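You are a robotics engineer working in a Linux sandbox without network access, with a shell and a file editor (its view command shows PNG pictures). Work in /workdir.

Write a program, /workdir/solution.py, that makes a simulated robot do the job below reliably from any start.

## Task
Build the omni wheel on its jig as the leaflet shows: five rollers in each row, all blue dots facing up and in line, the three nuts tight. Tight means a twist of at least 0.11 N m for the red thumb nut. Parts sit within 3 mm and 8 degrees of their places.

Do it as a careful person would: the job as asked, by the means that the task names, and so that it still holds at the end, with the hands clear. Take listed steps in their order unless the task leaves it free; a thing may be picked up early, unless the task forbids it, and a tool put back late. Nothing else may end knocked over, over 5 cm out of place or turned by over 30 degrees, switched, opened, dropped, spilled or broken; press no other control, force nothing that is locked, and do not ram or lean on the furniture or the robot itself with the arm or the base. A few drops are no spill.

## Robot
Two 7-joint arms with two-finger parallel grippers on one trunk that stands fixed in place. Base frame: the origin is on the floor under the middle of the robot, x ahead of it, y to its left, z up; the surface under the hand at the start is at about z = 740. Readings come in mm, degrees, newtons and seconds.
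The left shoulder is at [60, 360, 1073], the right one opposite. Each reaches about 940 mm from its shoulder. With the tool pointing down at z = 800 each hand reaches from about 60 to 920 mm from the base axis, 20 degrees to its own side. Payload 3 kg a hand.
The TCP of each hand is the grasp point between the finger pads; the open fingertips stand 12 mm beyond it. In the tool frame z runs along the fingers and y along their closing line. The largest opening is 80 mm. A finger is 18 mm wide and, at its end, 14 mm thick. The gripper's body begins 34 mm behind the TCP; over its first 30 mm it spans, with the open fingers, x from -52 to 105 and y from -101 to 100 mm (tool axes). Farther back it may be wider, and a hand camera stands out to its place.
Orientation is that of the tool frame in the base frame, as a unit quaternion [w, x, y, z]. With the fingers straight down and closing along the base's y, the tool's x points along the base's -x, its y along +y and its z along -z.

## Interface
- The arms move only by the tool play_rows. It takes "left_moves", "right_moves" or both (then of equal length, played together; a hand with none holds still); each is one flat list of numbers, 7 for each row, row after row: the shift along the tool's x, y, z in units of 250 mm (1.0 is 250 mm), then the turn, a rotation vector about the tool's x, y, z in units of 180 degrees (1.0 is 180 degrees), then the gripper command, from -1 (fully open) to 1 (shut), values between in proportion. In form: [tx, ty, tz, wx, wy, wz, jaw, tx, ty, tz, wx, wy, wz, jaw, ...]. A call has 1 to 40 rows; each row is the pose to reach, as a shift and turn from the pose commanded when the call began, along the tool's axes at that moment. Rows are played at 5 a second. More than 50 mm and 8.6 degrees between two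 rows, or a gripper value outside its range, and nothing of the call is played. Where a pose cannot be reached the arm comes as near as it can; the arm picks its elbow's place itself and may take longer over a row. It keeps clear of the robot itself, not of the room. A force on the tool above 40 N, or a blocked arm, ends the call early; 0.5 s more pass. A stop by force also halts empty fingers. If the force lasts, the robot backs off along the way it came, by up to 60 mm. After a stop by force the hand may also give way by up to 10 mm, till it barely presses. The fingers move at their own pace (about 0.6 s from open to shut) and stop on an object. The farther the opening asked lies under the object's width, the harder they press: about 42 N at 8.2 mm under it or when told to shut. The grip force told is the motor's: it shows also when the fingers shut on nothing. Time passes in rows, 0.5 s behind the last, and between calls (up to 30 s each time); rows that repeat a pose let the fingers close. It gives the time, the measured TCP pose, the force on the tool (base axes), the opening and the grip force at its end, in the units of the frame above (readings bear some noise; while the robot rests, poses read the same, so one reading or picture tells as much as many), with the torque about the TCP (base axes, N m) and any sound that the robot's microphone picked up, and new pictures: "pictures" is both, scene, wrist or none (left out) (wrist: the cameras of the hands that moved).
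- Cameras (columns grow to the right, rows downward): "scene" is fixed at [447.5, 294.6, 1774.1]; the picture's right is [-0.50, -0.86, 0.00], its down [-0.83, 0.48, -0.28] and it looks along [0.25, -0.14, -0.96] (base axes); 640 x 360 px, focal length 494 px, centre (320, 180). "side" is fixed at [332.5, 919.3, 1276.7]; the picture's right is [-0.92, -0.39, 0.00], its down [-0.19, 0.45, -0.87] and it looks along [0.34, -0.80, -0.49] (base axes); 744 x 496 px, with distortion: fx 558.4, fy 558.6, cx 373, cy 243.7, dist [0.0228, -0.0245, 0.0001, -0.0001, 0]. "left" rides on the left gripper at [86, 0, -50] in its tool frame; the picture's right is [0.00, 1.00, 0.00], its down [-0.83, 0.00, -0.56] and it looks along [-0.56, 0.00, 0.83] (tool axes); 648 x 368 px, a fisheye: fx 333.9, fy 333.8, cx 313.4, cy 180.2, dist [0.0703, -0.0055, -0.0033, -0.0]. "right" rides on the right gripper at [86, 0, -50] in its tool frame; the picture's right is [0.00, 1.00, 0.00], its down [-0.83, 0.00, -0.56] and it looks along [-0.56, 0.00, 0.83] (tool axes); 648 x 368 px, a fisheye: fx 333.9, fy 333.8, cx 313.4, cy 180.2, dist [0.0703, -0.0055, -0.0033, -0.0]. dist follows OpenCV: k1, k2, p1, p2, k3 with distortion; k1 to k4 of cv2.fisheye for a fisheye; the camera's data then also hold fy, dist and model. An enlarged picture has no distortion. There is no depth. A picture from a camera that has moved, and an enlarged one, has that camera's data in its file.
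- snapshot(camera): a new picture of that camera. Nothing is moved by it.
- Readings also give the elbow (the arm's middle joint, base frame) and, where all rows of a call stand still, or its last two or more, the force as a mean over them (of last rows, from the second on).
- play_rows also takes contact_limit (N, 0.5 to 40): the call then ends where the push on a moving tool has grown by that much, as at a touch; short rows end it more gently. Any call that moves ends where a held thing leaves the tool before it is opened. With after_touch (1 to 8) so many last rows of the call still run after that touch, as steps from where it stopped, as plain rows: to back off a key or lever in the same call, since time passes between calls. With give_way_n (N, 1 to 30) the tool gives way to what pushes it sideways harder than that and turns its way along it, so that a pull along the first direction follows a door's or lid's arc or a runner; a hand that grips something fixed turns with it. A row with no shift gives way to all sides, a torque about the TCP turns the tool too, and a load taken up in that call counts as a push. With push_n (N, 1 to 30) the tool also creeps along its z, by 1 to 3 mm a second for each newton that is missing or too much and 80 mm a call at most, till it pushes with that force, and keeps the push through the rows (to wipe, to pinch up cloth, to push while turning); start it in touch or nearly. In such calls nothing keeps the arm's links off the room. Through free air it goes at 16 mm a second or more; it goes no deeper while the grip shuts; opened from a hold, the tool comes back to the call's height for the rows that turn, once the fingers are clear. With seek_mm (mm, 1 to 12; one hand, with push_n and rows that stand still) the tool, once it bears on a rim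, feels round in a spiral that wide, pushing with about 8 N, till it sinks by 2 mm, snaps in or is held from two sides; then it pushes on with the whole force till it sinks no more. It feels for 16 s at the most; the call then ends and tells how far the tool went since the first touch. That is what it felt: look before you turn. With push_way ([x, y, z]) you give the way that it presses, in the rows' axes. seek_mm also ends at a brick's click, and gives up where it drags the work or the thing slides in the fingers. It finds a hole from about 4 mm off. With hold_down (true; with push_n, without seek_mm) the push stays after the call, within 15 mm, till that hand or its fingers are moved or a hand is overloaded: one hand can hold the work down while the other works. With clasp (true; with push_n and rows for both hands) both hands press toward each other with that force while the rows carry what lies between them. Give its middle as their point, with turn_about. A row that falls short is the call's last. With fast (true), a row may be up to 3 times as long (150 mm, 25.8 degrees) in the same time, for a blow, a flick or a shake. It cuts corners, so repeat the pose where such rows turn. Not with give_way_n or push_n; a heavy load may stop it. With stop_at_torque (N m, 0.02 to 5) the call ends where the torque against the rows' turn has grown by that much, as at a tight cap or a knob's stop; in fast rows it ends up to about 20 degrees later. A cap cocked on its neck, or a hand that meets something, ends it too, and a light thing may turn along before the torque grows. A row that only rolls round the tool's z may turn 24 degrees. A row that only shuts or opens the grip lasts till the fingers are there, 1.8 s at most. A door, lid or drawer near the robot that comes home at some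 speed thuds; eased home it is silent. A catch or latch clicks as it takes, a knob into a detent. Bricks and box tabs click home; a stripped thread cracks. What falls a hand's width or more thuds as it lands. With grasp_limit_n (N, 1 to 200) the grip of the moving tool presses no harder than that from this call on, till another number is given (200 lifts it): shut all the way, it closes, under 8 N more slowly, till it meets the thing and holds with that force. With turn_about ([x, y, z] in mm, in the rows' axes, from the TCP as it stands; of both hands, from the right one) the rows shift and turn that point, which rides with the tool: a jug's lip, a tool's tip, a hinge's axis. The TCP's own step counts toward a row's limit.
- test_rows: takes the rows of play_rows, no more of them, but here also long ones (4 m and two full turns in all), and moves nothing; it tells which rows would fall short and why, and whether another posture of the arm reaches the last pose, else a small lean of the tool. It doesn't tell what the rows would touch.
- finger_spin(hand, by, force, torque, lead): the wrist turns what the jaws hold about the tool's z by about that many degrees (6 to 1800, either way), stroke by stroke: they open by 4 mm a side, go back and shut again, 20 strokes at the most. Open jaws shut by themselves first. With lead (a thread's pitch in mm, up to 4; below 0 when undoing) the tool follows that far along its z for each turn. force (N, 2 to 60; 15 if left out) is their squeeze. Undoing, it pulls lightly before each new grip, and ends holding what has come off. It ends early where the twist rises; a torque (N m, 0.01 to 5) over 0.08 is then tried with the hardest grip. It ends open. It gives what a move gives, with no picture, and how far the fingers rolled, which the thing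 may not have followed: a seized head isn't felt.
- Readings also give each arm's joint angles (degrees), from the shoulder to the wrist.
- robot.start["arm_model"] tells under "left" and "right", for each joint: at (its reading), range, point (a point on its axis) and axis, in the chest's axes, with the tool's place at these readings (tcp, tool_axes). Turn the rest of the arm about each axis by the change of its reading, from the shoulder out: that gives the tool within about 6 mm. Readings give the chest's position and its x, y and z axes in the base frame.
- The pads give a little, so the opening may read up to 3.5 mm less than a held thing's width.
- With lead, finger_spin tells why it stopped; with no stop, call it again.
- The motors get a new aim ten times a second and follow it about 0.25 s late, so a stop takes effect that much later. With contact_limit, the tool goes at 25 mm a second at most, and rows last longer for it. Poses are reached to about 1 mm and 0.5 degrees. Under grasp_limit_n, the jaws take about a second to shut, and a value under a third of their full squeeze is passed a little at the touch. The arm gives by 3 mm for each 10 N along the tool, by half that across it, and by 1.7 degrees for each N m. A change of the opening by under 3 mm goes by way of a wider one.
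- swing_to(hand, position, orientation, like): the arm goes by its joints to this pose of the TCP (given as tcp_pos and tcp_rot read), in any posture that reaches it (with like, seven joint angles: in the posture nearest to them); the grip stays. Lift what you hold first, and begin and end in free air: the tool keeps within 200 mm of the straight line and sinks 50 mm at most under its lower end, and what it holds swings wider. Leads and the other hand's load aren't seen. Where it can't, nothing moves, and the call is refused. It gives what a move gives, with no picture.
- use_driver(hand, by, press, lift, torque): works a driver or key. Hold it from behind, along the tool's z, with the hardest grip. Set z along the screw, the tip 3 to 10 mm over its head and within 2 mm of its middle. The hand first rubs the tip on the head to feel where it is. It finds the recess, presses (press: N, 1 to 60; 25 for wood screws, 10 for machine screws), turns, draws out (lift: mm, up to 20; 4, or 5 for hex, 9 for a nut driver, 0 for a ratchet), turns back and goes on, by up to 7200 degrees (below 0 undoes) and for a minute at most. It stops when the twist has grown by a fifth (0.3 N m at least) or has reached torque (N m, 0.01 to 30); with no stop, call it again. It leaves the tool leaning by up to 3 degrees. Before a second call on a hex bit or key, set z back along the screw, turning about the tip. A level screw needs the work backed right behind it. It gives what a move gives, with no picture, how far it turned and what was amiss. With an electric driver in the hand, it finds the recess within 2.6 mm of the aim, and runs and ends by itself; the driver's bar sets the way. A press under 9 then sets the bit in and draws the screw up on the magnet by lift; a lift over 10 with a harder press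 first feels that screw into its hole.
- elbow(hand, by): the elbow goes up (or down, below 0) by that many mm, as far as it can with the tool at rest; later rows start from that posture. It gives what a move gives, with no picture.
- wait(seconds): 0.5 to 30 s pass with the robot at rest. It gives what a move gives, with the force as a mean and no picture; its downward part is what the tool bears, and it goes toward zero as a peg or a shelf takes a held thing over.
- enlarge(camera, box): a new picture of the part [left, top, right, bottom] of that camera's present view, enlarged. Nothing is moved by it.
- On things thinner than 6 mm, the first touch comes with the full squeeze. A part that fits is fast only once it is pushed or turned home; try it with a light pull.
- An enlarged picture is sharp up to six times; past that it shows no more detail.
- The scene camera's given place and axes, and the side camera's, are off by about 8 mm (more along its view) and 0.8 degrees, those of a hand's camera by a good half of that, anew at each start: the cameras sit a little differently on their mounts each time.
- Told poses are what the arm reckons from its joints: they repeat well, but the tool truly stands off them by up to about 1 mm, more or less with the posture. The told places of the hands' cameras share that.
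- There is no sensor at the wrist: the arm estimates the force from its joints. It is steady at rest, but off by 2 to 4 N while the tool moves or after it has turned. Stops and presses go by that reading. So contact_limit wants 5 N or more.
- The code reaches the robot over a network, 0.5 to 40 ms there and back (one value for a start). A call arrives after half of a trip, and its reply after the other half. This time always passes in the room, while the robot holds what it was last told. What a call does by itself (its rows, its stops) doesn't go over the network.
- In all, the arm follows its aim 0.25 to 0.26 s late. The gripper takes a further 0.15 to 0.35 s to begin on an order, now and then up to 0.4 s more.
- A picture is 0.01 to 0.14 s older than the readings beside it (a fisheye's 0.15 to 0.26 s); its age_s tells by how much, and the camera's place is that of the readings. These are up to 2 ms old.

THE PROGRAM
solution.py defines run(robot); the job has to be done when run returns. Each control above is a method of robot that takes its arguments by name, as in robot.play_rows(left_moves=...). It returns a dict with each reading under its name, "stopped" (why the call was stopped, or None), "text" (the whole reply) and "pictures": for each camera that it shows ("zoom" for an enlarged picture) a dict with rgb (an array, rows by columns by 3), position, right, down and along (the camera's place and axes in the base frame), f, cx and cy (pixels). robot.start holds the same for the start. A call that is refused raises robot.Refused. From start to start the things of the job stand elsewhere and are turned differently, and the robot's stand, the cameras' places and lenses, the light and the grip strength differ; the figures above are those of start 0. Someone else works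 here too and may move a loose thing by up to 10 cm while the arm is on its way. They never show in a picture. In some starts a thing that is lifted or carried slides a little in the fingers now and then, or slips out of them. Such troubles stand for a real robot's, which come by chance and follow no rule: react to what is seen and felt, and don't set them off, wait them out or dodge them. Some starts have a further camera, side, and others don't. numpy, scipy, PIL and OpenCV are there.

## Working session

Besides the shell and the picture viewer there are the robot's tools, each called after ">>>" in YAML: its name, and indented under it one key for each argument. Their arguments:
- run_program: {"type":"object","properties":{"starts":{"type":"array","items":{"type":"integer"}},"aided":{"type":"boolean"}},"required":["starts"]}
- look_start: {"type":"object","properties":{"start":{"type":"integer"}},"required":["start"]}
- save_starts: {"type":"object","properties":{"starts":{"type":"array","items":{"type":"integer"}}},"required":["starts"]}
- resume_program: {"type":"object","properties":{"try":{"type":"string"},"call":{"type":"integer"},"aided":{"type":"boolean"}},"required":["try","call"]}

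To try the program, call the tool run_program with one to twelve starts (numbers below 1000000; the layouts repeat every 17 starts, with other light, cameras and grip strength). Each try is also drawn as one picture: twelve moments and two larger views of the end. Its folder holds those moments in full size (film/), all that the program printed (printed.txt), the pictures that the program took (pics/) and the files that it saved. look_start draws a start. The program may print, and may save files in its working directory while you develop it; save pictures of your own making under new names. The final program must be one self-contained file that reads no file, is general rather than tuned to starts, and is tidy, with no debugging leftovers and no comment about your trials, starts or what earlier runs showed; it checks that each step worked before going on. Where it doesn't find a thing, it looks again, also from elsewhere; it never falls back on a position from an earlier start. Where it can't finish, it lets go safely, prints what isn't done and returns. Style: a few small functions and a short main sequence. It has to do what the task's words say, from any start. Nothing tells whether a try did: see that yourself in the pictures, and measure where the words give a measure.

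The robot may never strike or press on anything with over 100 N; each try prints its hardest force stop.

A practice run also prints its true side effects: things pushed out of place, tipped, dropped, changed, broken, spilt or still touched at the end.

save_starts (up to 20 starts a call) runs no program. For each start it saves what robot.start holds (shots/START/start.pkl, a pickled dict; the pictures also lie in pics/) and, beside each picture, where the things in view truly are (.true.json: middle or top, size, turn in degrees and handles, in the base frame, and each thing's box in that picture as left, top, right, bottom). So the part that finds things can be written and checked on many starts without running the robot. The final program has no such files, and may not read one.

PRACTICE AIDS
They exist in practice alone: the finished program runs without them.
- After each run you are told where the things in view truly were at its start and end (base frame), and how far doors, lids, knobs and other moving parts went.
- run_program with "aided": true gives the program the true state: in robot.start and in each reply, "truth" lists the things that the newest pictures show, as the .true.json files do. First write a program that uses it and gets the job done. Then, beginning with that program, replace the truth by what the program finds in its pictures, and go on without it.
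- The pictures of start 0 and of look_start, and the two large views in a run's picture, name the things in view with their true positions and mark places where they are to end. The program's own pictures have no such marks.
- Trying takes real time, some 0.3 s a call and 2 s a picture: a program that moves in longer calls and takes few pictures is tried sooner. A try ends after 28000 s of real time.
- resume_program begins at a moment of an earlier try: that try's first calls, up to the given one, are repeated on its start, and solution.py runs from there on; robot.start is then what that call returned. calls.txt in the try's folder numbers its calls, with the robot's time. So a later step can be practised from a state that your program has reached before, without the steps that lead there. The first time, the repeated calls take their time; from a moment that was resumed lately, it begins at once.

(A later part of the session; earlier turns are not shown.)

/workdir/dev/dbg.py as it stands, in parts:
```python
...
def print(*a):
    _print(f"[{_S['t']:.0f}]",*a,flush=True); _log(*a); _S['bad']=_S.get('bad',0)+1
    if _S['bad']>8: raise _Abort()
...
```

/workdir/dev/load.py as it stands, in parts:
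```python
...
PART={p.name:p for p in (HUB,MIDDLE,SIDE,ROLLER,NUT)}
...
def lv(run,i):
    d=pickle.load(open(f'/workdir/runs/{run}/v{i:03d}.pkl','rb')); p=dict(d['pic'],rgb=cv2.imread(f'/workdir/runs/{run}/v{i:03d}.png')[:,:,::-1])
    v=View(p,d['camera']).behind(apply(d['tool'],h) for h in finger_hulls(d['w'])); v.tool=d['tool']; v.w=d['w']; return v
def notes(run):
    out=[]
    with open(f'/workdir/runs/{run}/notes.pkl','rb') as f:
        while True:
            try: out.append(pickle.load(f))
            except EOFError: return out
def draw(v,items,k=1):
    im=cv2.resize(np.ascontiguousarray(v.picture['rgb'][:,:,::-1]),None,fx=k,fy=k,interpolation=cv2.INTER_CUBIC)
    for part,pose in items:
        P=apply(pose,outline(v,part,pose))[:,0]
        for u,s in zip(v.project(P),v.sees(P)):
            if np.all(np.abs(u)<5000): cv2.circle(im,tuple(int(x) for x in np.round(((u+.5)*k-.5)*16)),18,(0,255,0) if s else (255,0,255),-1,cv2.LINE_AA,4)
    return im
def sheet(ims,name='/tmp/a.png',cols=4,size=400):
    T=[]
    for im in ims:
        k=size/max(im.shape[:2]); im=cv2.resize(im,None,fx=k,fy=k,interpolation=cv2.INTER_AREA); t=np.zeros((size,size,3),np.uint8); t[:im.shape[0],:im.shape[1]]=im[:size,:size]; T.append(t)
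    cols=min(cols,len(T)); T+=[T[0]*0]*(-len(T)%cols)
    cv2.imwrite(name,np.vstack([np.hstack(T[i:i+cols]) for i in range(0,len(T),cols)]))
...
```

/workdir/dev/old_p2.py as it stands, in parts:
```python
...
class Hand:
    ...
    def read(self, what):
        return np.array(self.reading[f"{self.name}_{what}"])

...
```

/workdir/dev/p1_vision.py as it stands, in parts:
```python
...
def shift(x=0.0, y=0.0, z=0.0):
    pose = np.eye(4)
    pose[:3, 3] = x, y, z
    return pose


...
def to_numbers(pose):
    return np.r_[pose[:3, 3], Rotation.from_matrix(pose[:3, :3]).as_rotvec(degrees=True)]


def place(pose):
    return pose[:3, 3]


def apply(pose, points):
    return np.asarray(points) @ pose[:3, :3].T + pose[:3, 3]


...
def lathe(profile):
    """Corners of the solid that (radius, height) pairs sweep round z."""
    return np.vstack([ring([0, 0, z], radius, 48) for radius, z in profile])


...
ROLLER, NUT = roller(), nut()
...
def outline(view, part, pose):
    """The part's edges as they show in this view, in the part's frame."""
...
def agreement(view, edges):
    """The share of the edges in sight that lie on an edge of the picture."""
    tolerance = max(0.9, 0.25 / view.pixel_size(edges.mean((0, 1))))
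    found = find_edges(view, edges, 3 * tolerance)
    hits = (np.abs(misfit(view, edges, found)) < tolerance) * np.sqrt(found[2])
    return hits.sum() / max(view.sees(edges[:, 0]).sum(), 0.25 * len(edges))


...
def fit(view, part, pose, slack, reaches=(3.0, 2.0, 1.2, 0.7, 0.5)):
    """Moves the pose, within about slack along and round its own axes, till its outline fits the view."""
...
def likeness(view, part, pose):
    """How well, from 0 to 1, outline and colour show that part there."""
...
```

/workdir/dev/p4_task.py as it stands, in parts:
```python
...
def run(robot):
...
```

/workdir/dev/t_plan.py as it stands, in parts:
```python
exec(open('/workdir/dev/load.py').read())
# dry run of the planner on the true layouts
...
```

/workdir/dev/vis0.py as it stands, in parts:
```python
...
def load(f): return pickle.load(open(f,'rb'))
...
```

>>> run_program:
  starts: [0,11,3,7]
  aided: true

```text
start 0: the program ran to its end; ended at 677 s after 311 calls; force stops 1, the hardest at 40 N; side effects: wj omni nut1 is still touched; picture: runs/011_start0/film.png
truly, at the start (base frame, mm): orange middle plate middle [747.0, 320.0, 774.0], turned -90.0 degrees; silver side plate middle [748.0, -60.0, 767.0], turned -90.0 degrees; black roller middle [462.0, -35.0, 751.0], turned 173.0 degrees; black roller middle [699.0, 462.0, 759.0], turned 32.0 degrees; black roller middle [628.0, 529.0, 751.0], turned -22.0 degrees; black roller middle [559.0, 150.0, 759.0], turned -120.0 degrees; black roller middle [613.0, 458.0, 759.0], turned -23.0 degrees; black roller middle [471.0, -138.0, 751.0], turned -138.0 degrees; black roller middle [460.0, 66.0, 751.0], turned 129.0 degrees; black roller middle [633.0, -172.0, 759.0], turned -156.0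 degrees; black roller middle [785.0, 110.0, 759.0], turned 143.0 degrees; black roller middle [591.0, 21.0, 759.0], turned 6.0 degrees; red thumb nut middle [493.0, 344.0, 747.0], turned -92.0 degrees; red thumb nut middle [700.0, 38.0, 753.0], turned 10.0 degrees; red thumb nut middle [703.0, 230.0, 753.0], turned 94.0 degrees; silver wheel hub middle [674.0, 130.0, 791.0], turned -90.0 degrees
truly, at the end (base frame, mm): orange middle plate middle [675.0, 131.0, 790.0], turned -89.0 degrees; silver side plate middle [676.0, 131.0, 807.0], turned -89.0 degrees; black roller middle [403.0, -50.0, 751.0], turned 165.0 degrees; black roller middle [697.0, 465.0, 759.0], turned 32.0 degrees; black roller middle [628.0, 529.0, 751.0], turned -22.0 degrees; black roller middle [556.0, 152.0, 759.0], turned -121.0 degrees; black roller middle [612.0, 456.0, 759.0], turned -23.0 degrees; black roller middle [471.0, -138.0, 751.0], turned -138.0 degrees; black roller middle [460.0, 66.0, 751.0], turned 129.0 degrees; black roller middle [632.0, -169.0, 759.0], turned -156.0 degrees; black roller middle [783.0, 108.0, 759.0], turned 143.0 degrees; black roller middle [591.0, 20.0, 759.0], turned 5.0 degrees; red thumb nut middle [457.0, -3.0, 745.0], turned -65.0 degrees; red thumb nut middle [695.0, 132.0, 865.0], turned 53.0 degrees; red thumb nut middle [664.0, 148.0, 817.0], turned 35.0 degrees; silver wheel hub middle [674.0, 130.0, 791.0], turned -89.0 degrees
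[405] Trying again: something is in the way at the nut.
[415] Trying again: something is in the way at the nut.
[433] Trying again: the right hand didn't arrive: out of reach.
[444] Trying again: something is in the way at the nut.
[453] Trying again: something is in the way at the nut.
[473] Trying again: the right hand didn't arrive: out of reach.
[484] Trying again: something is in the way at the nut.
[521] Trying again: the nut has slid in the fingers.
[677] Trying again: the nut has slid in the fingers.
aborted

start 11: the program ran to its end; ended at 849 s after 286 calls; force stops 0; side effects: none; picture: runs/011_start11/film.png
truly, at the start (base frame, mm): orange middle plate middle [747.0, 220.0, 774.0], turned -90.0 degrees; silver side plate middle [748.0, -160.0, 767.0], turned -90.0 degrees; black roller middle [614.0, 139.0, 759.0], turned -70.0 degrees; black roller middle [506.0, 369.0, 759.0], turned -36.0 degrees; black roller middle [522.0, 71.0, 759.0], turned -60.0 degrees; black roller middle [701.0, 336.0, 759.0], turned 80.0 degrees; black roller middle [474.0, 187.0, 751.0], turned 10.0 degrees; black roller middle [814.0, -32.0, 759.0], turned -24.0 degrees; black roller middle [516.0, -225.0, 759.0], turned 58.0 degrees; black roller middle [626.0, -257.0, 759.0], turned 77.0 degrees; black roller middle [615.0, -104.0, 759.0], turned -34.0 degrees; black roller middle [464.0, -90.0, 751.0], turned 69.0 degrees; red thumb nut middle [700.0, 85.0, 753.0], turned 38.0 degrees; red thumb nut middle [472.0, 232.0, 745.0], turned 111.0 degrees; red thumb nut middle [793.0, 87.0, 753.0], turned 120.0 degrees; silver wheel hub middle [674.0, 30.0, 791.0], turned -90.0 degrees
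truly, at the end (base frame, mm): orange middle plate middle [675.0, 30.0, 790.0], turned -92.0 degrees; silver side plate middle [676.0, 30.0, 807.0], turned -92.0 degrees; black roller middle [611.0, 138.0, 759.0], turned -70.0 degrees; black roller middle [416.0, 294.0, 751.0], turned -51.0 degrees; black roller middle [519.0, 70.0, 759.0], turned -60.0 degrees; black roller middle [698.0, 337.0, 759.0], turned 80.0 degrees; black roller middle [474.0, 187.0, 751.0], turned 10.0 degrees; black roller middle [813.0, -35.0, 759.0], turned -24.0 degrees; black roller middle [513.0, -224.0, 759.0], turned 58.0 degrees; black roller middle [623.0, -256.0, 759.0], turned 77.0 degrees; black roller middle [613.0, -106.0, 759.0], turned -34.0 degrees; black roller middle [464.0, -90.0, 751.0], turned 69.0 degrees; red thumb nut middle [696.0, 29.0, 817.0], turned -16.0 degrees; red thumb nut middle [664.0, 12.0, 817.0], turned 60.0 degrees; red thumb nut middle [665.0, 48.0, 817.0], turned 83.0 degrees
[87] Trying again: the nut is no longer there.
[553] Trying again: no nut is within reach.
[572] Trying again: the nut is no longer there.
[592] Trying again: the nut is no longer there.
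[845] The wheel is built.

start 3: the program ran to its end; ended at 890 s after 367 calls; force stops 0; side effects: none; picture: runs/011_start3/film.png
truly, at the start (base frame, mm): orange middle plate middle [797.0, 220.0, 774.0], turned -90.0 degrees; silver side plate middle [798.0, -160.0, 767.0], turned -90.0 degrees; black roller middle [587.0, -109.0, 759.0], turned -102.0 degrees; black roller middle [559.0, 168.0, 759.0], turned -85.0 degrees; black roller middle [659.0, 346.0, 759.0], turned -9.0 degrees; black roller middle [512.0, 107.0, 751.0], turned 162.0 degrees; black roller middle [763.0, 344.0, 759.0], turned 162.0 degrees; black roller middle [521.0, 36.0, 751.0], turned -89.0 degrees; black roller middle [477.0, -81.0, 751.0], turned 66.0 degrees; black roller middle [728.0, -70.0, 759.0], turned 171.0 degrees; black roller middle [844.0, 20.0, 759.0], turned -149.0 degrees; black roller middle [601.0, -182.0, 759.0], turned 101.0 degrees; red thumb nut middle [804.0, -57.0, 753.0], turned -137.0 degrees; red thumb nut middle [652.0, 62.0, 753.0], turned 16.0 degrees; red thumb nut middle [591.0, -335.0, 745.0], turned 17.0 degrees; silver wheel hub middle [724.0, 30.0, 791.0], turned -90.0 degrees
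truly, at the end (base frame, mm): orange middle plate middle [725.0, 30.0, 790.0], turned -92.0 degrees; silver side plate middle [727.0, 30.0, 807.0], turned -91.0 degrees; black roller middle [584.0, -108.0, 759.0], turned -102.0 degrees; black roller middle [485.0, 165.0, 751.0], turned -88.0 degrees; black roller middle [658.0, 343.0, 759.0], turned -9.0 degrees; black roller middle [512.0, 107.0, 751.0], turned 162.0 degrees; black roller middle [762.0, 342.0, 759.0], turned 162.0 degrees; black roller middle [521.0, 36.0, 751.0], turned -89.0 degrees; black roller middle [473.0, -81.0, 751.0], turned 68.0 degrees; black roller middle [728.0, -73.0, 759.0], turned 171.0 degrees; black roller middle [843.0, 23.0, 759.0], turned -149.0 degrees; black roller middle [598.0, -182.0, 759.0], turned 101.0 degrees; red thumb nut middle [504.0, 15.0, 749.0], turned -116.0 degrees; red thumb nut middle [746.0, 29.0, 817.0], turned -25.0 degrees; red thumb nut middle [714.0, 12.0, 817.0], turned -6.0 degrees; silver wheel hub middle [724.0, 30.0, 791.0], turned -92.0 degrees
[614] Trying again: no nut is within reach.
[648] Trying again: the nut is no longer there.
[677] Trying again: the nut is no longer there.
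[707] Trying again: the nut is no longer there.
[737] Trying again: the nut is no longer there.
[766] Trying again: the nut is no longer there.
[795] Trying again: the nut is no longer there.
[840] Trying again: the nut is no longer there.
[890] Trying again: the nut is no longer there.
aborted

start 7: the program ran to its end; ended at 804 s after 246 calls; force stops 0; side effects: none; picture: runs/011_start7/film.png
truly, at the start (base frame, mm): orange middle plate middle [747.0, 220.0, 774.0], turned -90.0 degrees; silver side plate middle [748.0, -160.0, 767.0], turned -90.0 degrees; black roller middle [401.0, 142.0, 751.0], turned 142.0 degrees; black roller middle [587.0, 269.0, 759.0], turned -109.0 degrees; black roller middle [467.0, 94.0, 751.0], turned -100.0 degrees; black roller middle [797.0, 97.0, 759.0], turned 119.0 degrees; black roller middle [578.0, 353.0, 759.0], turned -82.0 degrees; black roller middle [516.0, -195.0, 759.0], turned -4.0 degrees; black roller middle [650.0, -65.0, 759.0], turned 12.0 degrees; black roller middle [538.0, -77.0, 759.0], turned -105.0 degrees; black roller middle [617.0, -317.0, 756.0], turned -101.0 degrees; black roller middle [788.0, -59.0, 759.0], turned -79.0 degrees; red thumb nut middle [631.0, 135.0, 753.0], turned -18.0 degrees; red thumb nut middle [726.0, -204.0, 753.0], turned -180.0 degrees; red thumb nut middle [695.0, 172.0, 753.0], turned -94.0 degrees; silver wheel hub middle [674.0, 30.0, 791.0], turned -90.0 degrees
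truly, at the end (base frame, mm): orange middle plate middle [675.0, 31.0, 790.0], turned -91.0 degrees; silver side plate middle [676.0, 31.0, 807.0], turned -91.0 degrees; black roller middle [401.0, 142.0, 751.0], turned 142.0 degrees; black roller middle [587.0, 270.0, 759.0], turned -109.0 degrees; black roller middle [467.0, 94.0, 751.0], turned -100.0 degrees; black roller middle [797.0, 98.0, 759.0], turned 119.0 degrees; black roller middle [578.0, 354.0, 759.0], turned -82.0 degrees; black roller middle [516.0, -194.0, 759.0], turned -4.0 degrees; black roller middle [650.0, -64.0, 759.0], turned 12.0 degrees; black roller middle [538.0, -76.0, 759.0], turned -105.0 degrees; black roller middle [618.0, -319.0, 755.0], turned -102.0 degrees; black roller middle [788.0, -58.0, 759.0], turned -79.0 degrees; red thumb nut middle [696.0, 31.0, 817.0], turned -72.0 degrees; red thumb nut middle [664.0, 14.0, 817.0], turned 138.0 degrees; red thumb nut middle [665.0, 50.0, 817.0], turned -110.0 degrees
[170] Trying again: the nut has slid in the fingers.
[800] The wheel is built.
```

```bash
cd /workdir/runs; awk -F'[][|]' '$2>=150' 011_start7/log.txt | grep -v -E 'swing|-> None' | cut -c1-330 | sed -e "s/'fingers rolled: /'/" -e 's/the twist/TW/' | head -64
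```

```text
[150|193]   SEAT 1 True v36 0.93 [ 0.42 -0.56  0.12  0.11 -0.06 -0.08]
[152|196]   SEAT 1 True v37 0.90 [ 0.49 -0.5  -0.12  0.05 -0.07 -0.06]
[152|196] STEP nut
[152|196] PICK nut [693.6 172.3 753.6   0.    0.7]
[161|204]    rec v38 nut [694. 172. 754.] -> nut [694.8 173.4 753.5  -0.    0.3] 0.93
[167|211] PICKED nut left grip 0 w 13.6 [694.6 173.5 794.  -60.  179.7] J [7.8, 42.1, 9.2, 100.6, -10.1, 37.7, -37.4]
[170|217]   load v39 0.72 [ 8.66  0.81 -5.04 -0.    1.35 -0.  ]
[170|217] Trying again: the nut has slid in the fingers.
[179|231]    rec v40 nut [463.  -5. 741.] -> nut [455.7  -0.3 745.5  -0.    0.5] 0.9
[179|231] PUT [455.6   0.  809.6 -42.3 180. ]
[182|235]   SEAT 2 False v41 0.00 [-1.55 -1.75 -0.16  0.01  0.03  0.01]
[182|236]   SEAT 3 False v42 0.00 [ 0.04  1.8   1.03  0.31  0.1  -0.03]
[182|238]   SEAT 4 False v43 0.00 [-0.27  0.27 -0.17 -0.   -0.02  0.01]
[182|239] SURVEY missing [0, 0, 0, 0] n 3
[182|240] PICK nut [ 725.3 -203.4  753.6   -0.     0.5]
[190|248]    rec v45 nut [ 725. -203.  754.] -> nut [ 725.6 -203.3  753.9    0.     0.5] 0.97
[197|260] PICKED nut right grip 0 w 12.9 [ 725.4 -203.1  794.1   60.   179.5] J [4.8, 45.5, 9.6, 94.4, -10.9, 40.5, -40.1]
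[201|271]   load v46 1.00 [-1.31  0.39  1.53  0.   -0.07  0.  ]
[201|273]   wheel v47 0.84 [ 0.56 -0.26 -0.19 -0.06]
[204|279]   lined [  0.14   0.23 -10.18   0.05  -0.1   -0.05]
[206|286] FITTED nut 4 right twist 13 [ 0.35  0.16 -5.78 -0.09  0.21  0.06] F [-2.2, -1.2, 3.1]
[235|361] SPIN right {'by': 360, 'force': 20} moved [ 0.35 -0.21  1.5  -0.15  0.06 -0.  ] w 22.0 F [-0.1, -0.2, -0.7] stopped: None ['360.0', 'strokes: 4']
[238|367]   SEAT 4 True v48 0.98 [-0.27  0.48  3.52  0.26 -0.38 -0.02]
[247|379]   wheel v49 0.92 [ 0.91 -0.21  0.03  0.1 ]
[247|381]   SEAT 4 True v50 0.93 [-0.52  0.26  4.04 -0.18 -0.48  0.02]
[314|527] SPIN left {'by': 1800, 'force': 20, 'torque': 0.17} moved [   0.13   -0.4     3.      0.3    -1.08 -139.42] w 23.1 F [-1.3, 2.0, 0.4] stopped: None ['1120.0', 'strokes: 7']
[321|535]   wheel v51 0.90 [ 0.61 -0.28  0.06 -2.12]
[321|536]   SEAT 4 True v52 0.92 [-0.55  0.28  1.75 -0.18 -0.28 -0.2 ]
[383|736] SPIN left {'by': 1800, 'force': 20, 'torque': 0.17} moved [  -1.73   -1.57    0.31   -0.65   -0.74 -140.35] w 41.6 F [-4.4, 0.2, 0.6] stopped: TW at the wrist rose to the torque asked for ['712.0', 'strokes: 6', 'stopped: the twist at the wrist rose to the torque asked for']
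[383|737]   SEAT 4 True v53 0.80 [-0.21  0.89  0.44  0.08 -0.08  0.09]
[383|737] PICK nut [455.7  -0.3 745.6  -0.    0.5]
[393|752]    rec v54 nut [456.  -0. 746.] -> nut [456.2   0.4 745.3   0.    0.7] 0.89
[399|759] PICKED nut right grip 0 w 13.3 [455.6   0.3 786.1  45.  179.3] J [21.3, 29.7, 18.6, 128.4, -23.6, 24.5, 14.1]
[403|767]   load v55 1.00 [-1.3   0.34  0.8  -0.   -0.05  0.  ]
[403|768]   wheel v56 0.91 [ 0.02  1.2  -0.07 -0.82]
[407|775]   lined [ 0.02 -0.21 -9.93  0.11  0.03 -0.22]
[409|783] FITTED nut 3 right twist -5 [ 0.29 -0.29 -5.63  0.11  0.03 -0.22] F [-3.2, -3.3, 3.7]
[437|869] SPIN right {'by': 360, 'force': 20} moved [-0.1   0.17  0.5  -0.28  0.16 -0.  ] w 22.0 F [0.7, -0.6, 1.1] stopped: None ['360.0', 'strokes: 4']
[440|872]   SEAT 3 True v57 0.99 [ 0.78  0.35  3.96  0.15 -0.41  0.  ]
[449|880]   wheel v58 0.89 [ 0.44  1.68 -0.1  -0.39]
[449|881]   SEAT 3 True v59 0.96 [ 0.24  0.05  4.45 -0.27 -0.36 -0.36]
[519|1059] SPIN left {'by': 1800, 'force': 20, 'torque': 0.17} moved [  -1.63   -0.48    3.      0.52   -0.95 -138.9 ] w 22.4 F [-1.5, 1.6, -0.1] stopped: None ['1120.0', 'strokes: 7']
[526|1068]   wheel v60 0.93 [ 0.07  1.27 -0.06  0.75]
[526|1069]   SEAT 3 True v61 0.91 [ 0.46 -0.06  1.55  0.19 -0.56 -0.16]
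[583|1255] SPIN left {'by': 1800, 'force': 20, 'torque': 0.17} moved [ -2.     0.49   2.     0.     0.18 151.64] w 23.1 F [-1.7, 1.3, -0.5] stopped: TW at the wrist rose to the torque asked for ['741.0', 'strokes: 6', 'stopped: the twist at the wrist rose to the torque asked for']
[583|1257]   SEAT 3 True v62 0.89 [ 1.19  0.06  0.53 -0.07  0.14  0.35]
[583|1257] PICK nut [455.2 -75.5 745.6  -0.    1.2]
[592|1265]    rec v63 nut [455. -75. 746.] -> nut [455.3 -75.5 745.3   0.    0.5] 0.92
[599|1273] PICKED nut right grip 0 w 13.6 [454.8 -75.7 786.1  45.  179.5] J [16.6, 24.3, 16.0, 138.3, -21.4, 18.8, 6.5]
[604|1282]   load v64 1.00 [-0.26  0.19  1.09  0.    0.17  0.  ]
[604|1284]   wheel v65 0.94 [ 0.38  0.88  0.17 -1.01]
[609|1291]   lined [ 0.02 -0.29 -9.98  0.    0.   -0.05]
[611|1297] FITTED nut 2 right twist -2 [ 0.06 -0.16 -5.68  0.03 -0.11 -0.05] F [-1.9, -0.8, 4.8]
[639|1383] SPIN right {'by': 360, 'force': 20} moved [-0.18 -0.09  1.3  -0.45  0.36 -0.  ] w 22.0 F [-1.6, 1.6, -1.9] stopped: None ['360.0', 'strokes: 4']
[642|1388]   SEAT 2 True v66 0.97 [ 0.49  0.06  3.59  0.11 -0.38 -0.11]
[650|1396]   wheel v67 0.98 [ 0.3   0.96  0.04 -0.25]
[650|1398]   SEAT 2 True v68 0.99 [-0.11 -0.48  4.28 -0.45 -0.29 -0.36]
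[720|1606] SPIN left {'by': 1800, 'force': 20, 'torque': 0.17} moved [  -1.39   -0.95    2.61    0.19    0.24 -149.88] w 23.1 F [-1.7, 1.4, -0.8] stopped: None ['1110.0', 'strokes: 7']
[727|1616]   wheel v69 0.98 [ 0.28  0.79 -0.   -0.95]
[727|1617]   SEAT 2 True v70 0.92 [ 0.09 -0.42  1.72 -0.14 -0.38 -0.01]
[796|1836] SPIN left {'by': 1800, 'force': 20, 'torque': 0.17} moved [ -1.3   -0.1    0.8    0.14  -0.02 112.72] w 23.1 F [-2.5, 0.0, 1.9] stopped: TW at the wrist rose to the torque asked for ['889.0', 'strokes: 7', 'stopped: the twist at the wrist rose to the torque asked for']
[796|1839]   SEAT 2 True v71 0.77 [ 0.38  0.09  0.43  0.03  0.12 -0.13]
[800|1845]   SEAT 2 True v72 0.94 [ 0.01 -0.11 -0.27 -0.17 -0.46  0.42]
[800|1847]   SEAT 3 True v73 0.89 [ 0.8   0.43 -1.54 -0.38 -0.46  0.17]
```

```bash
cd /workdir/runs; f(){ awk -F'[][|]' -v a=$2 -v b=$3 '$2>=a && $2<=b' $1/log.txt | grep -v -E 'swing|-> None|SEAT . False|SURVEY' | cut -c1-190; }; grep -h SPIN 011_start{0,11,3}/log.txt | grep twist | sed -e 's/{.*}//' -e "s/stopped: the twist at the wrist rose to the torque asked for/TW/g"; echo; f 011_start0 380 680 | grep -v -E 'SPIN|wheel|SEAT' | head -40; echo; f 011_start11 75 110;  grep swing 011_start0/log.txt | head -7 | cut -c1-170
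```

```text
[399|818] SPIN left  moved [  0.09  -1.2   -0.6    0.25  -0.47 102.49] w 21.6 F [3.9, -1.6, -2.1] TW ['fingers rolled: 995.0', 'strokes: 8', 'TW']
[335|624] SPIN left  moved [ -1.02   1.69   0.81   0.2    0.19 150.36] w 23.2 F [-1.8, 1.8, 2.3] TW ['fingers rolled: 687.0', 'strokes: 6', 'TW']
[553|1170] SPIN left  moved [-1.1   0.49  1.2  -0.24  0.21 66.84] w 21.8 F [-0.5, 1.9, 0.2] TW ['fingers rolled: 785.0', 'strokes: 7', 'TW']
[842|1875] SPIN left  moved [-0.83  0.56  0.    0.17  0.2  59.25] w 23.2 F [-1.4, 1.0, 2.2] TW ['fingers rolled: 834.0', 'strokes: 7', 'TW']
[411|752] SPIN left  moved [  1.97  -0.31   0.4   -0.53   0.3  109.24] w 22.9 F [1.1, -1.0, 1.9] TW ['fingers rolled: 1070.0', 'strokes: 9', 'TW']
[614|1246] SPIN left  moved [ 2.1   0.85  0.8   0.06  0.37 92.88] w 22.9 F [-1.1, -0.5, 1.8] TW ['fingers rolled: 805.0', 'strokes: 7', 'TW']

[399|820] PICK nut [493.5 345.4 747.4  -0.1  90.8]
[402|825]    rec v50 nut [493. 345. 747.] -> nut [492.3 344.3 746.1  -0.   89.5] 0.72
[405|830]   play left False miss [-0.04  0.31 -5.91 -0.21 -0.11  0.13] F [0.5, -0.2, 0.4] w 23.8 ['stopped in row 8 (left hand): contact']
[405|830] Trying again: something is in the way at the nut.
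[405|830] PICK nut [494.6 344.4 747.4  -0.   89.5]
[412|842]    rec v51 nut [495. 344. 747.] -> nut [493.6 344.6 747.   -0.1  89. ] 0.81
[415|847]   play left False miss [-0.35  0.44 -7.8   0.16  0.1   0.34] F [0.4, -0.3, 1.2] w 23.8 ['stopped in row 8 (left hand): contact']
[415|847] Trying again: something is in the way at the nut.
[415|847] PICK nut [493.5 344.5 747.5  -0.1  89. ]
[424|860]   play right False miss [  7.43 124.8  -45.21 -14.31  -4.85  26.03] F [4.8, -2.0, -0.5] w 24.0 ['right hand out of reach, approached as far as the arm can: row 23 (row 23: the arm 
[425|861]   play right False miss [-29.62   0.3   62.36  -0.14   0.05   0.11] F [4.2, -2.0, -2.3] w 24.0 ['right hand out of reach, approached as far as the arm can: row 1 (row 1: the arm wo
[433|868]   play right False miss [  6.61 124.8  -45.59 -13.97  -4.75  25.66] F [4.0, -2.1, -2.3] w 24.0 ['right hand out of reach, approached as far as the arm can: row 23 (row 23: the arm 
[433|868] Trying again: the right hand didn't arrive: out of reach.
[433|868] PICK nut [493.5 344.5 747.5  -0.1  89. ]
[434|869]   play right False miss [-30.34   0.28  62.57  -0.03  -0.01   0.11] F [5.1, -2.9, -1.7] w 24.0 ['right hand out of reach, approached as far as the arm can: row 1 (row 1: the arm wo
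[440|875]    rec v52 nut [494. 345. 747.] -> nut [493.7 344.9 747.2  -0.1  88.7] 0.82
[444|878]   play left False miss [-0.16  0.01 -7.51  0.25  0.    0.01] F [0.2, 0.0, 0.0] w 23.8 ['stopped in row 8 (left hand): contact']
[444|878] Trying again: something is in the way at the nut.
[444|878] PICK nut [493.7 344.9 747.5  -0.1  88.7]
[450|888]    rec v53 nut [494. 345. 747.] -> nut [492.2 344.1 745.9  -0.   89.3] 0.76
[453|891]   play left False miss [-0.22  0.48 -4.97 -0.23 -0.01  0.02] F [1.4, 0.5, 1.8] w 23.8 ['stopped in row 8 (left hand): the force on the tool passed its limit at 40 N (the readings a
[453|891] Trying again: something is in the way at the nut.
[453|891] PICK nut [494.5 344.2 747.4  -0.   89.3]
[464|901]   play right False miss [  5.96 122.98 -45.4  -13.9   -4.65  25.72] F [3.3, -2.6, -0.2] w 24.0 ['right hand out of reach, approached as far as the arm can: row 23 (row 23: the arm 
[465|902]   play right False miss [-30.83   0.01  64.55  -0.02  -0.01   0.11] F [3.5, -3.2, -1.8] w 24.0 ['right hand out of reach, approached as far as the arm can: row 1 (row 1: the arm wo
[473|909]   play right False miss [  6.06 122.88 -45.57 -14.04  -4.76  25.81] F [5.4, -2.9, -1.1] w 24.0 ['right hand out of reach, approached as far as the arm can: row 23 (row 23: the arm 
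[473|909] Trying again: the right hand didn't arrive: out of reach.
[473|909] PICK nut [494.5 344.2 747.4  -0.   89.3]
[474|910]   play right False miss [-29.78   0.77  62.73   0.    -0.    -0.  ] F [5.1, -1.3, -1.7] w 24.0 ['right hand out of reach, approached as far as the arm can: row 1 (row 1: the arm wo
[480|917]    rec v54 nut [494. 344. 747.] -> nut [494.  344.7 747.2  -0.   88.9] 0.79
[484|921]   play left False miss [-0.86 -0.15 -7.83  0.02 -0.08 -0.04] F [0.3, -0.2, 0.8] w 23.8 ['stopped in row 8 (left hand): contact']
[484|921] Trying again: something is in the way at the nut.
[484|921] PICK nut [494.  344.7 747.5  -0.   88.9]
[490|931]    rec v55 nut [494. 345. 747.] -> nut [492.4 344.3 746.   -0.   89.3] 0.73
[494|935]   play left False miss [-0.55 -0.31 -0.6  -0.27  0.37 -0.21] F [0.5, -0.2, 0.0] w 23.8 ['stopped in row 8 (left hand): contact']
[497|944] PICKED nut left grip 1 w 12.4 [ 508.6  344.4  787.6 -180.   160.7] J [-43.1, 32.7, 42.3, 131.0, -29.8, 48.0, -156.9]
[503|953]   play left False miss [ 3.74  1.69 -2.33 -0.03  0.11 -0.3 ] F [1.9, 1.1, 0.8] w 12.4 ['stopped in row 6 (left hand): contact']
[506|958] PUT [ 431.   -31.3  803.  -132.2  140. ]
[506|958] PICK nut [457.5 -74.3 745.6   0.    0.7]
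[509|962]    rec v57 nut [457. -74. 746.] -> nut [457.1 -75.4 745.3   0.    0.1] 0.99

[76|98]    rec v26 side plate [ 747. -160.  771.] -> side plate [ 747.2 -160.1  770.4   -0.1    0.1] 1.0
[76|98] STEP middle plate
[76|99] PICK nut [699.8  84.8 753.5   0.    0.1]
[87|109] Trying again: the nut is no longer there.
[92|122] PICK middle plate [747.1 219.9 785.6  -0.1   0.1]
[96|126]    rec v32 middle plate [747. 220. 786.] -> middle plate [747.2 219.8 785.7  -0.1   0.1] 0.92
[102|134] PICKED middle plate left grip 5 w 56.5 [730.4 219.8 820.7  -0.1 179.9] J [1.2, 43.0, 12.1, 94.6, -11.9, 43.9, 18.6]
[106|140]   load v33 0.91 [-0.32 -0.25  0.02  0.11 -0.16  0.18]
[107|143]   lined [ -0.05  -0.3  -42.43  -0.11   0.07  -0.01]
[3|2]   swing right 2.7s [ 0.3   0.    0.   -0.11 -0.23  0.  ] [-11.5, -44.1, -0.3, 166.7, -0.1, 57.1, -11.7] []
[4|3]   swing left 1.2s [ 0.5   0.2  -0.2  -0.11 -0.11  0.11] [-11.1, -44.1, -0.6, 166.7, -0.6, 57.3, -11.3] []
[7|5]   swing right 3.2s [-0.29  0.15  0.51 -0.11 -0.18 -0.01] [23.6, 36.2, 6.1, 76.3, 3.6, 80.7, 28.0] []
[30|37]   swing right 3.9s [ 0.2   0.5   0.3   0.11 -0.23  0.23] [-10.7, -44.1, -1.0, 166.8, -0.9, 57.1, -10.7] []
[33|39]   swing left 2.9s [-0.45 -0.27  0.31 -0.22 -0.01 -0.24] [19.7, 27.4, 0.7, 89.3, -0.5, 78.2, 0.6] []
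[97|127]   swing left 2.2s [-0.2  -0.32 -0.61 -0.23 -0.11  0.  ] [-11.1, -43.7, -0.2, 166.5, -0.3, 57.1, -11.2] []
[121|155]   swing right 2.1s [ 0.3  -0.7   0.23 -0.11 -0.11  0.23] [-11.5, -43.9, -0.4, 166.7, -0.1, 57.1, -11.6] []
```

```bash
cd /workdir/runs; grep -B1 'no longer' 011_start11/log.txt | grep rec; grep -B1 'no longer' 011_start3/log.txt | grep rec | head -2; grep -E 'PICK nut|PUT|PICKED nut|-> nut' 011_start3/log.txt | cut -c1-130| head -22;  awk -F'[][|]' '$2>=553 && $2<=680' 011_start11/log.txt | grep -E 'PICK nut|PUT|PICKED nut|-> nut' | cut -c1-130
```

```text
[87|109]    rec v27 nut [700.  85. 754.] -> None
[572|1201]    rec v67 nut [700.  85. 754.] -> None
[592|1233]    rec v78 nut [700.  85. 754.] -> None
[648|1294]    rec v69 nut [504.  12. 762.] -> None
[677|1333]    rec v80 nut [504.  12. 763.] -> None
[58|70]    rec v16 nut [653.  63. 755.] -> nut [ 652.3   64.9  754.5 -240.    90.1] 0.81
[64|81]    rec v20 nut [805. -56. 755.] -> nut [804.8 -55.5 753.5  -0.    0.4] 0.91
[74|93]    rec v23 nut [ 588. -327.  755.] -> nut [ 591.9 -334.8  744.8   -0.     0.1] 0.86
[77|99] PICK nut [ 651.8   65.7  755.4 -240.    90.1]
[86|107]    rec v26 nut [652.  66. 755.] -> nut [652.   63.8 754.8  -0.    1. ] 0.89
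[93|114] PICKED nut left grip 8 w 13.0 [641.6  72.9 794.  -45.  159.3] J [19.3, 38.1, 8.1, 116.7, 14.2, 6.0, -34.2]
[100|127]    rec v27 nut [507. -75. 746.] -> nut [509.  -72.9 746.7   0.    0.1] 0.9
[100|127] PUT [507.5 -51.5 826.  -89.2 160. ]
[100|127] PICK nut [804.8 -55.5 753.5  -0.    0.4]
[109|136]    rec v28 nut [805. -55. 754.] -> nut [804.8 -56.9 753.8   0.    1.1] 0.9
[118|148] PICKED nut right grip 13 w 13.8 [796.6 -56.9 794.4   0.  168.9] J [17.3, 62.6, 8.9, 65.0, -17.6, 43.8, 32.3]
[126|159] PUT [496.9  16.5 825.7  40.7 170. ]
[191|248] PICK nut [509.1 -74.3 745.5   0.    0.1]
[200|260]    rec v38 nut [509. -74. 746.] -> nut [508.8 -74.7 744.7  -0.    0.7] 0.92
[206|270] PICKED nut left grip 0 w 13.0 [507.9 -74.3 786.1 -45.  179.3] J [26.1, 39.9, 18.3, 108.8, -22.0, 34.1, 13.6]
[411|753] PICK nut [ 591.7 -334.2  745.5   -0.     0.1]
[420|763]    rec v47 nut [ 592. -334.  746.] -> nut [ 591.8 -334.9  745.7    0.     0.2] 0.94
[427|770] PICKED nut right grip 0 w 13.8 [ 591.7 -334.8  786.    60.   179.8] J [0.9, 27.6, 1.6, 129.7, -1.9, 22.4, -56.0]
[640|1285]    rec v68 nut [505.  14. 755.] -> nut [503.7  12.  762.5  -0.    1.6] 0.81
[640|1285] PICK nut [503.7  12.  762.5  -0.    1.6]
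[670|1325]    rec v79 nut [504.  14. 755.] -> nut [503.9  12.1 763.2  -0.    1.8] 0.82
[670|1325] PICK nut [503.9  12.1 763.2  -0.    1.8]
[566|1194]    rec v66 nut [700.  83. 755.] -> nut [699.5  85.3 753.9   0.    0.4] 0.89
[566|1195] PICK nut [699.5  85.  753.5   0.    0.4]
[586|1226]    rec v77 nut [699.  83. 755.] -> nut [699.6  85.2 754.2   0.    0.3] 0.86
[586|1226] PICK nut [699.6  84.7 753.5   0.    0.3]
[606|1258]    rec v88 nut [699.  83. 755.] -> nut [699.3  84.  752.8   0.    0. ] 0.86
[606|1259] PICK nut [699.3  84.7 753.5   0.    0. ]
[614|1267]    rec v89 nut [699.  85. 754.] -> nut [699.8  85.7 754.2  -0.    0.2] 0.86
[627|1303] PICKED nut left grip 6 w 12.5 [ 713.6  108.4  792.4 -120.   149.9] J [-3.8, 56.5, 24.9, 80.5, 9.6, 56.0, -113.7]
[636|1317]    rec v90 nut [457.   0. 746.] -> nut [454.8   0.7 746.1   0.    0.4] 0.88
[636|1317] PUT [ 483.1   29.2  805.  -132.2  150. ]
[636|1317] PICK nut [453.9  -0.3 745.6   0.    0.4]
[644|1324]    rec v91 nut [454.  -0. 746.] -> nut [454.7  -0.  745.1   0.    0.4] 0.96
[651|1332] PICKED nut right grip 0 w 13.0 [454.2  -0.3 786.   45.  179.6] J [23.4, 29.3, 16.7, 128.8, -20.7, 24.1, 12.2]
```

```bash
cd /workdir/dev; cat > show.py <<'E'
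exec(open('/workdir/dev/load.py').read())
size_=int(sys.argv[1]); ims=[]
for a in sys.argv[2:]:
    if 'start' in a: run=a; N=notes(run); continue
    i=int(a); v=lv(run,i); it=[(PART[n['found'][0]],n['found'][1]) for n in N if n['id']==i and n.get('found')]
    im=draw(v,it); cv2.putText(im,run.split('start')[1]+':'+a,(5,30),0,1,(0,255,255),2); ims.append(im)
sheet(ims,size=size_,cols=max(1,1600//size_))
E
grep -E 'load|slid' ../runs/011_start0/log.txt | tail -5; grep -h 'load' ../runs/011_start{3,11}/log.txt; python3 show.py 320 011_start0 50 51 55 59 011_start7 39 011_start11 27 67 89 011_start3 29 69
```

```text
[204|289]   load v42 1.00 [ 0.41  0.58  0.49 -0.    0.38 -0.  ]
[521|979]   load v58 0.66 [ 9.31  1.63 -4.73  0.    0.43 -0.  ]
[521|979] Trying again: the nut has slid in the fingers.
[677|1180]   load v98 0.70 [ 6.55  0.88 -3.32 -0.    0.99 -0.  ]
[677|1180] Trying again: the nut has slid in the fingers.
[145|180]   load v31 0.95 [ 1.1  -1.15 -0.23  0.29 -0.04 -0.64]
[181|229]   load v35 0.89 [-0.31 -1.16 -0.38 -0.05 -0.45  0.45]
[211|283]   load v39 0.95 [ 0.09 -1.13  0.96 -0.    0.13 -0.  ]
[431|779]   load v48 0.99 [-0.83 -0.88  0.52  0.   -0.09  0.  ]
[106|140]   load v33 0.91 [-0.32 -0.25  0.02  0.11 -0.16  0.18]
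[135|176]   load v37 0.89 [-1.7  -1.7  -0.43 -0.27 -0.16 -0.05]
[168|215]   load v41 0.86 [-1.59 -1.05  0.7   0.   -0.12  0.  ]
[360|652]   load v50 0.98 [-1.04 -0.39  1.17 -0.   -0.28  0.  ]
[656|1344]   load v92 0.99 [-0.42 -0.87  1.16  0.   -0.09  0.  ]
```

View /tmp/a.png

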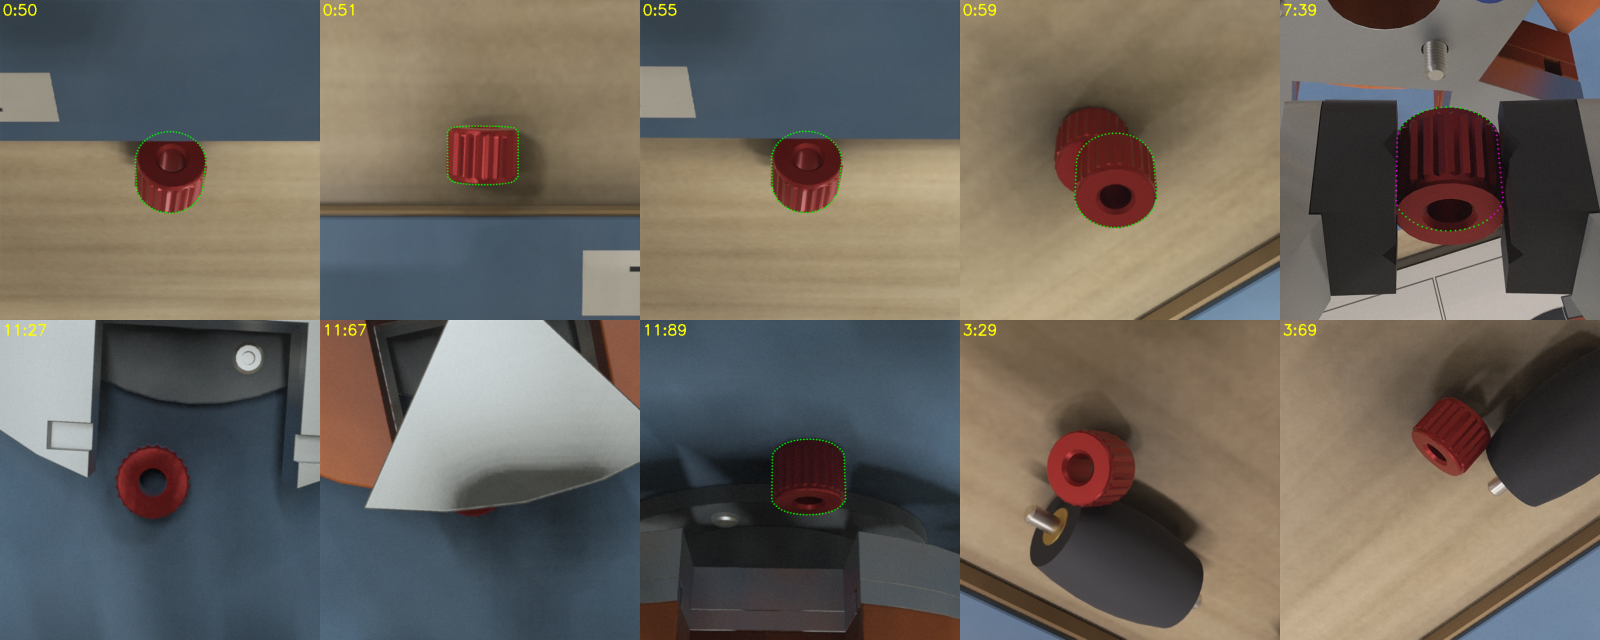

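```bash
cd /workdir/dev; cat > /tmp/t.py <<'E'
exec(open('/workdir/dev/load.py').read())
ims=[]
for run,i in (('011_start7',39),('011_start0',58),('011_start0',98),('011_start7',46)):
    v=lv(run,i); nom=inv(NUT.grips[0].pose); R=[]
    for z,x in product((0,3,6,-3),(0,-3,3)):
        p=fit(v,NUT,v.tool@shift(x,0,z)@nom,[3,3,3,.05,1,.01]); R.append((likeness(v,NUT,p),p))
    print([(round(l,2),*to_numbers(inv(v.tool@nom)@p)[[0,2]].round(1).tolist()) for l,p in R])
    ims.append(draw(v,[(NUT,max(R,key=lambda r:r[0])[1])]))
sheet(ims,size=360)
E
python3 /tmp/t.py | sed 's/np.float..//g'
```

```text
[((0.72), 8.7, -5.0), ((0.99), 0.3, 1.7), ((0.39), -7.4, 3.3), ((0.26), -0.1, -4.3), ((0.49), -2.2, 0.7), ((0.26), -0.4, -4.2), ((0.19), 2.6, -8.3), ((0.39), 5.4, -7.7), ((0.19), -5.5, -3.6), ((0.94), -0.1, 2.0), ((0.42), 0.6, 5.0), ((0.99), 0.1, 1.8)]
[((0.66), 9.3, -4.7), ((0.97), 1.5, 1.0), ((0.31), -10.0, 4.4), ((0.24), -2.3, -2.4), ((0.66), 9.4, -4.8), ((0.18), -2.1, -4.5), ((0.22), 1.2, -6.5), ((0.26), 3.9, -8.0), ((0.23), 0.6, -6.2), ((0.97), 1.4, 1.1), ((0.38), 5.1, -1.0), ((0.97), 1.4, 1.1)]
[((0.7), 6.6, -3.3), ((1.0), -0.4, 2.0), ((0.35), -6.6, 3.7), ((0.38), 2.6, -5.0), ((0.41), 5.5, -3.7), ((0.25), -3.9, -3.6), ((0.26), -3.6, -3.8), ((0.39), 3.5, -5.7), ((0.25), -3.7, -3.7), ((1.0), -0.5, 2.0), ((0.31), -2.2, 5.1), ((1.0), -0.5, 2.0)]
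[((1.0), -1.3, 1.5), ((1.0), -1.3, 1.5), ((0.59), 1.9, -3.0), ((0.55), 2.3, -3.2), ((0.66), 7.2, -5.4), ((0.2), -0.9, -5.1), ((0.22), -0.0, -5.6), ((0.35), 5.1, -8.6), ((0.21), -8.9, -2.7), ((1.0), -1.3, 1.5), ((0.29), 1.9, 4.1), ((1.0), -1.4, 1.6)]
```

View /tmp/a.png

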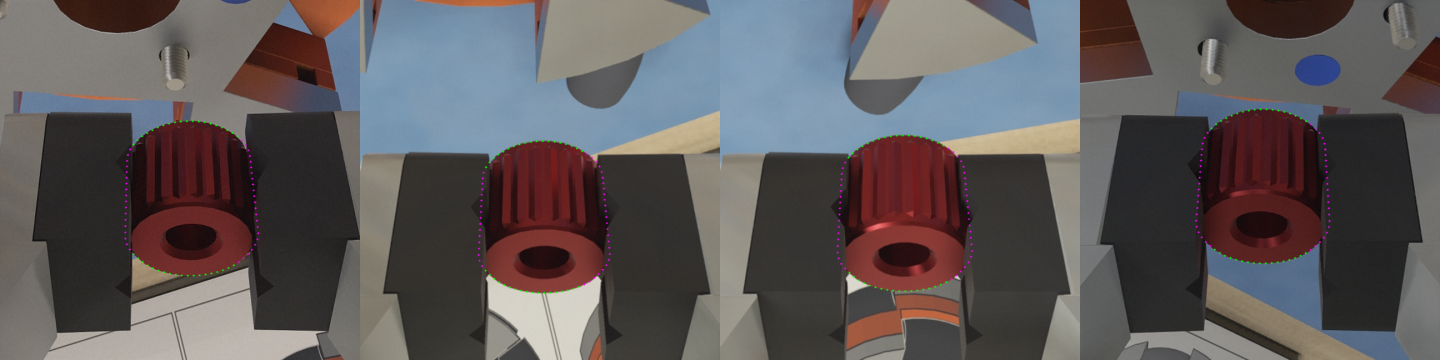

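```bash
cd /workdir/dev; cat > /tmp/t.py <<'E'
exec(open('/workdir/dev/load.py').read())
V=[];H=[]
for run in ('011_start0','011_start3','011_start7','011_start11'):
    for n in notes(run):
        if n['found'] and n['found'][0]=='nut':
            v=lv(run,n['id']); p=n['found'][1]
            if n['kind']=='rec' and norm(place(v.camera)-place(p))<160 and p[2,2]>.9 and likeness(v,NUT,p)>.88: V.append((v,p))
            if n['kind']=='fit' and v.w<15 and likeness(v,NUT,p)>.85: H.append((v,p))
print(len(V),len(H))
def model(q):
    R,Hh,c1,c2=q
    P=copy(NUT); P.hull=lathe([(R-c1,-Hh),(R,-Hh+c2),(R,Hh-c2),(R-c1,Hh)]); return P
for q in [(7.4,5.5,.75,.75),(7.35,5.5,.6,.6),(7.3,5.6,.5,.5),(7.3,5.7,.6,.6),(7.3,5.75,.7,.7),(7.25,5.75,.6,.6),(7.35,5.65,.7,.7)]:
    P=model(q); a=[];b=[]
    for v,p in V:
        f=fit(v,P,shift(*place(p)),[8,8,8,.01,.01,.01],(1,.7,.5,.4)); a.append((f[2,3]-(748 if p[2,3]>750 else 740)-q[1],agreement(v,apply(f,outline(v,P,f)))))
    for v,p in H:
        f=fit(v,P,p,[8,8,8,.01,.01,.01],(1,.7,.5,.4)); h=place(inv(v.tool)@f); b.append((h[0],h[2]-8.5+(q[1]-5.5),agreement(v,apply(f,outline(v,P,f)))))
    print(q,np.mean(a,0),np.std(a,0)[0].round(2),np.mean(b,0),np.std(b,0)[:2])
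E
python3 /tmp/t.py
```

```text
21 9
(7.4, 5.5, 0.75, 0.75) [0.05 0.93] 0.5 [ 0.69 -0.93  0.98] [0.64 0.33]
(7.35, 5.5, 0.6, 0.6) [-0.2   0.93] 0.86 [ 0.07 -0.52  0.98] [0.63 0.31]
(7.3, 5.6, 0.5, 0.5) [-0.71  0.83] 1.13 [-1.05  0.33  0.98] [0.63 0.3 ]
(7.3, 5.7, 0.6, 0.6) [-0.84  0.83] 1.11 [-1.23  0.56  0.98] [0.64 0.3 ]
(7.3, 5.75, 0.7, 0.7) [-0.67  0.85] 1.07 [-1.    0.47  0.97] [0.66 0.31]
(7.25, 5.75, 0.6, 0.6) [-0.6   0.81] 1.02 [-1.31  0.67  0.98] [0.65 0.3 ]
(7.35, 5.65, 0.7, 0.7) [-0.56  0.91] 0.96 [-0.52  0.04  0.97] [0.64 0.31]
```

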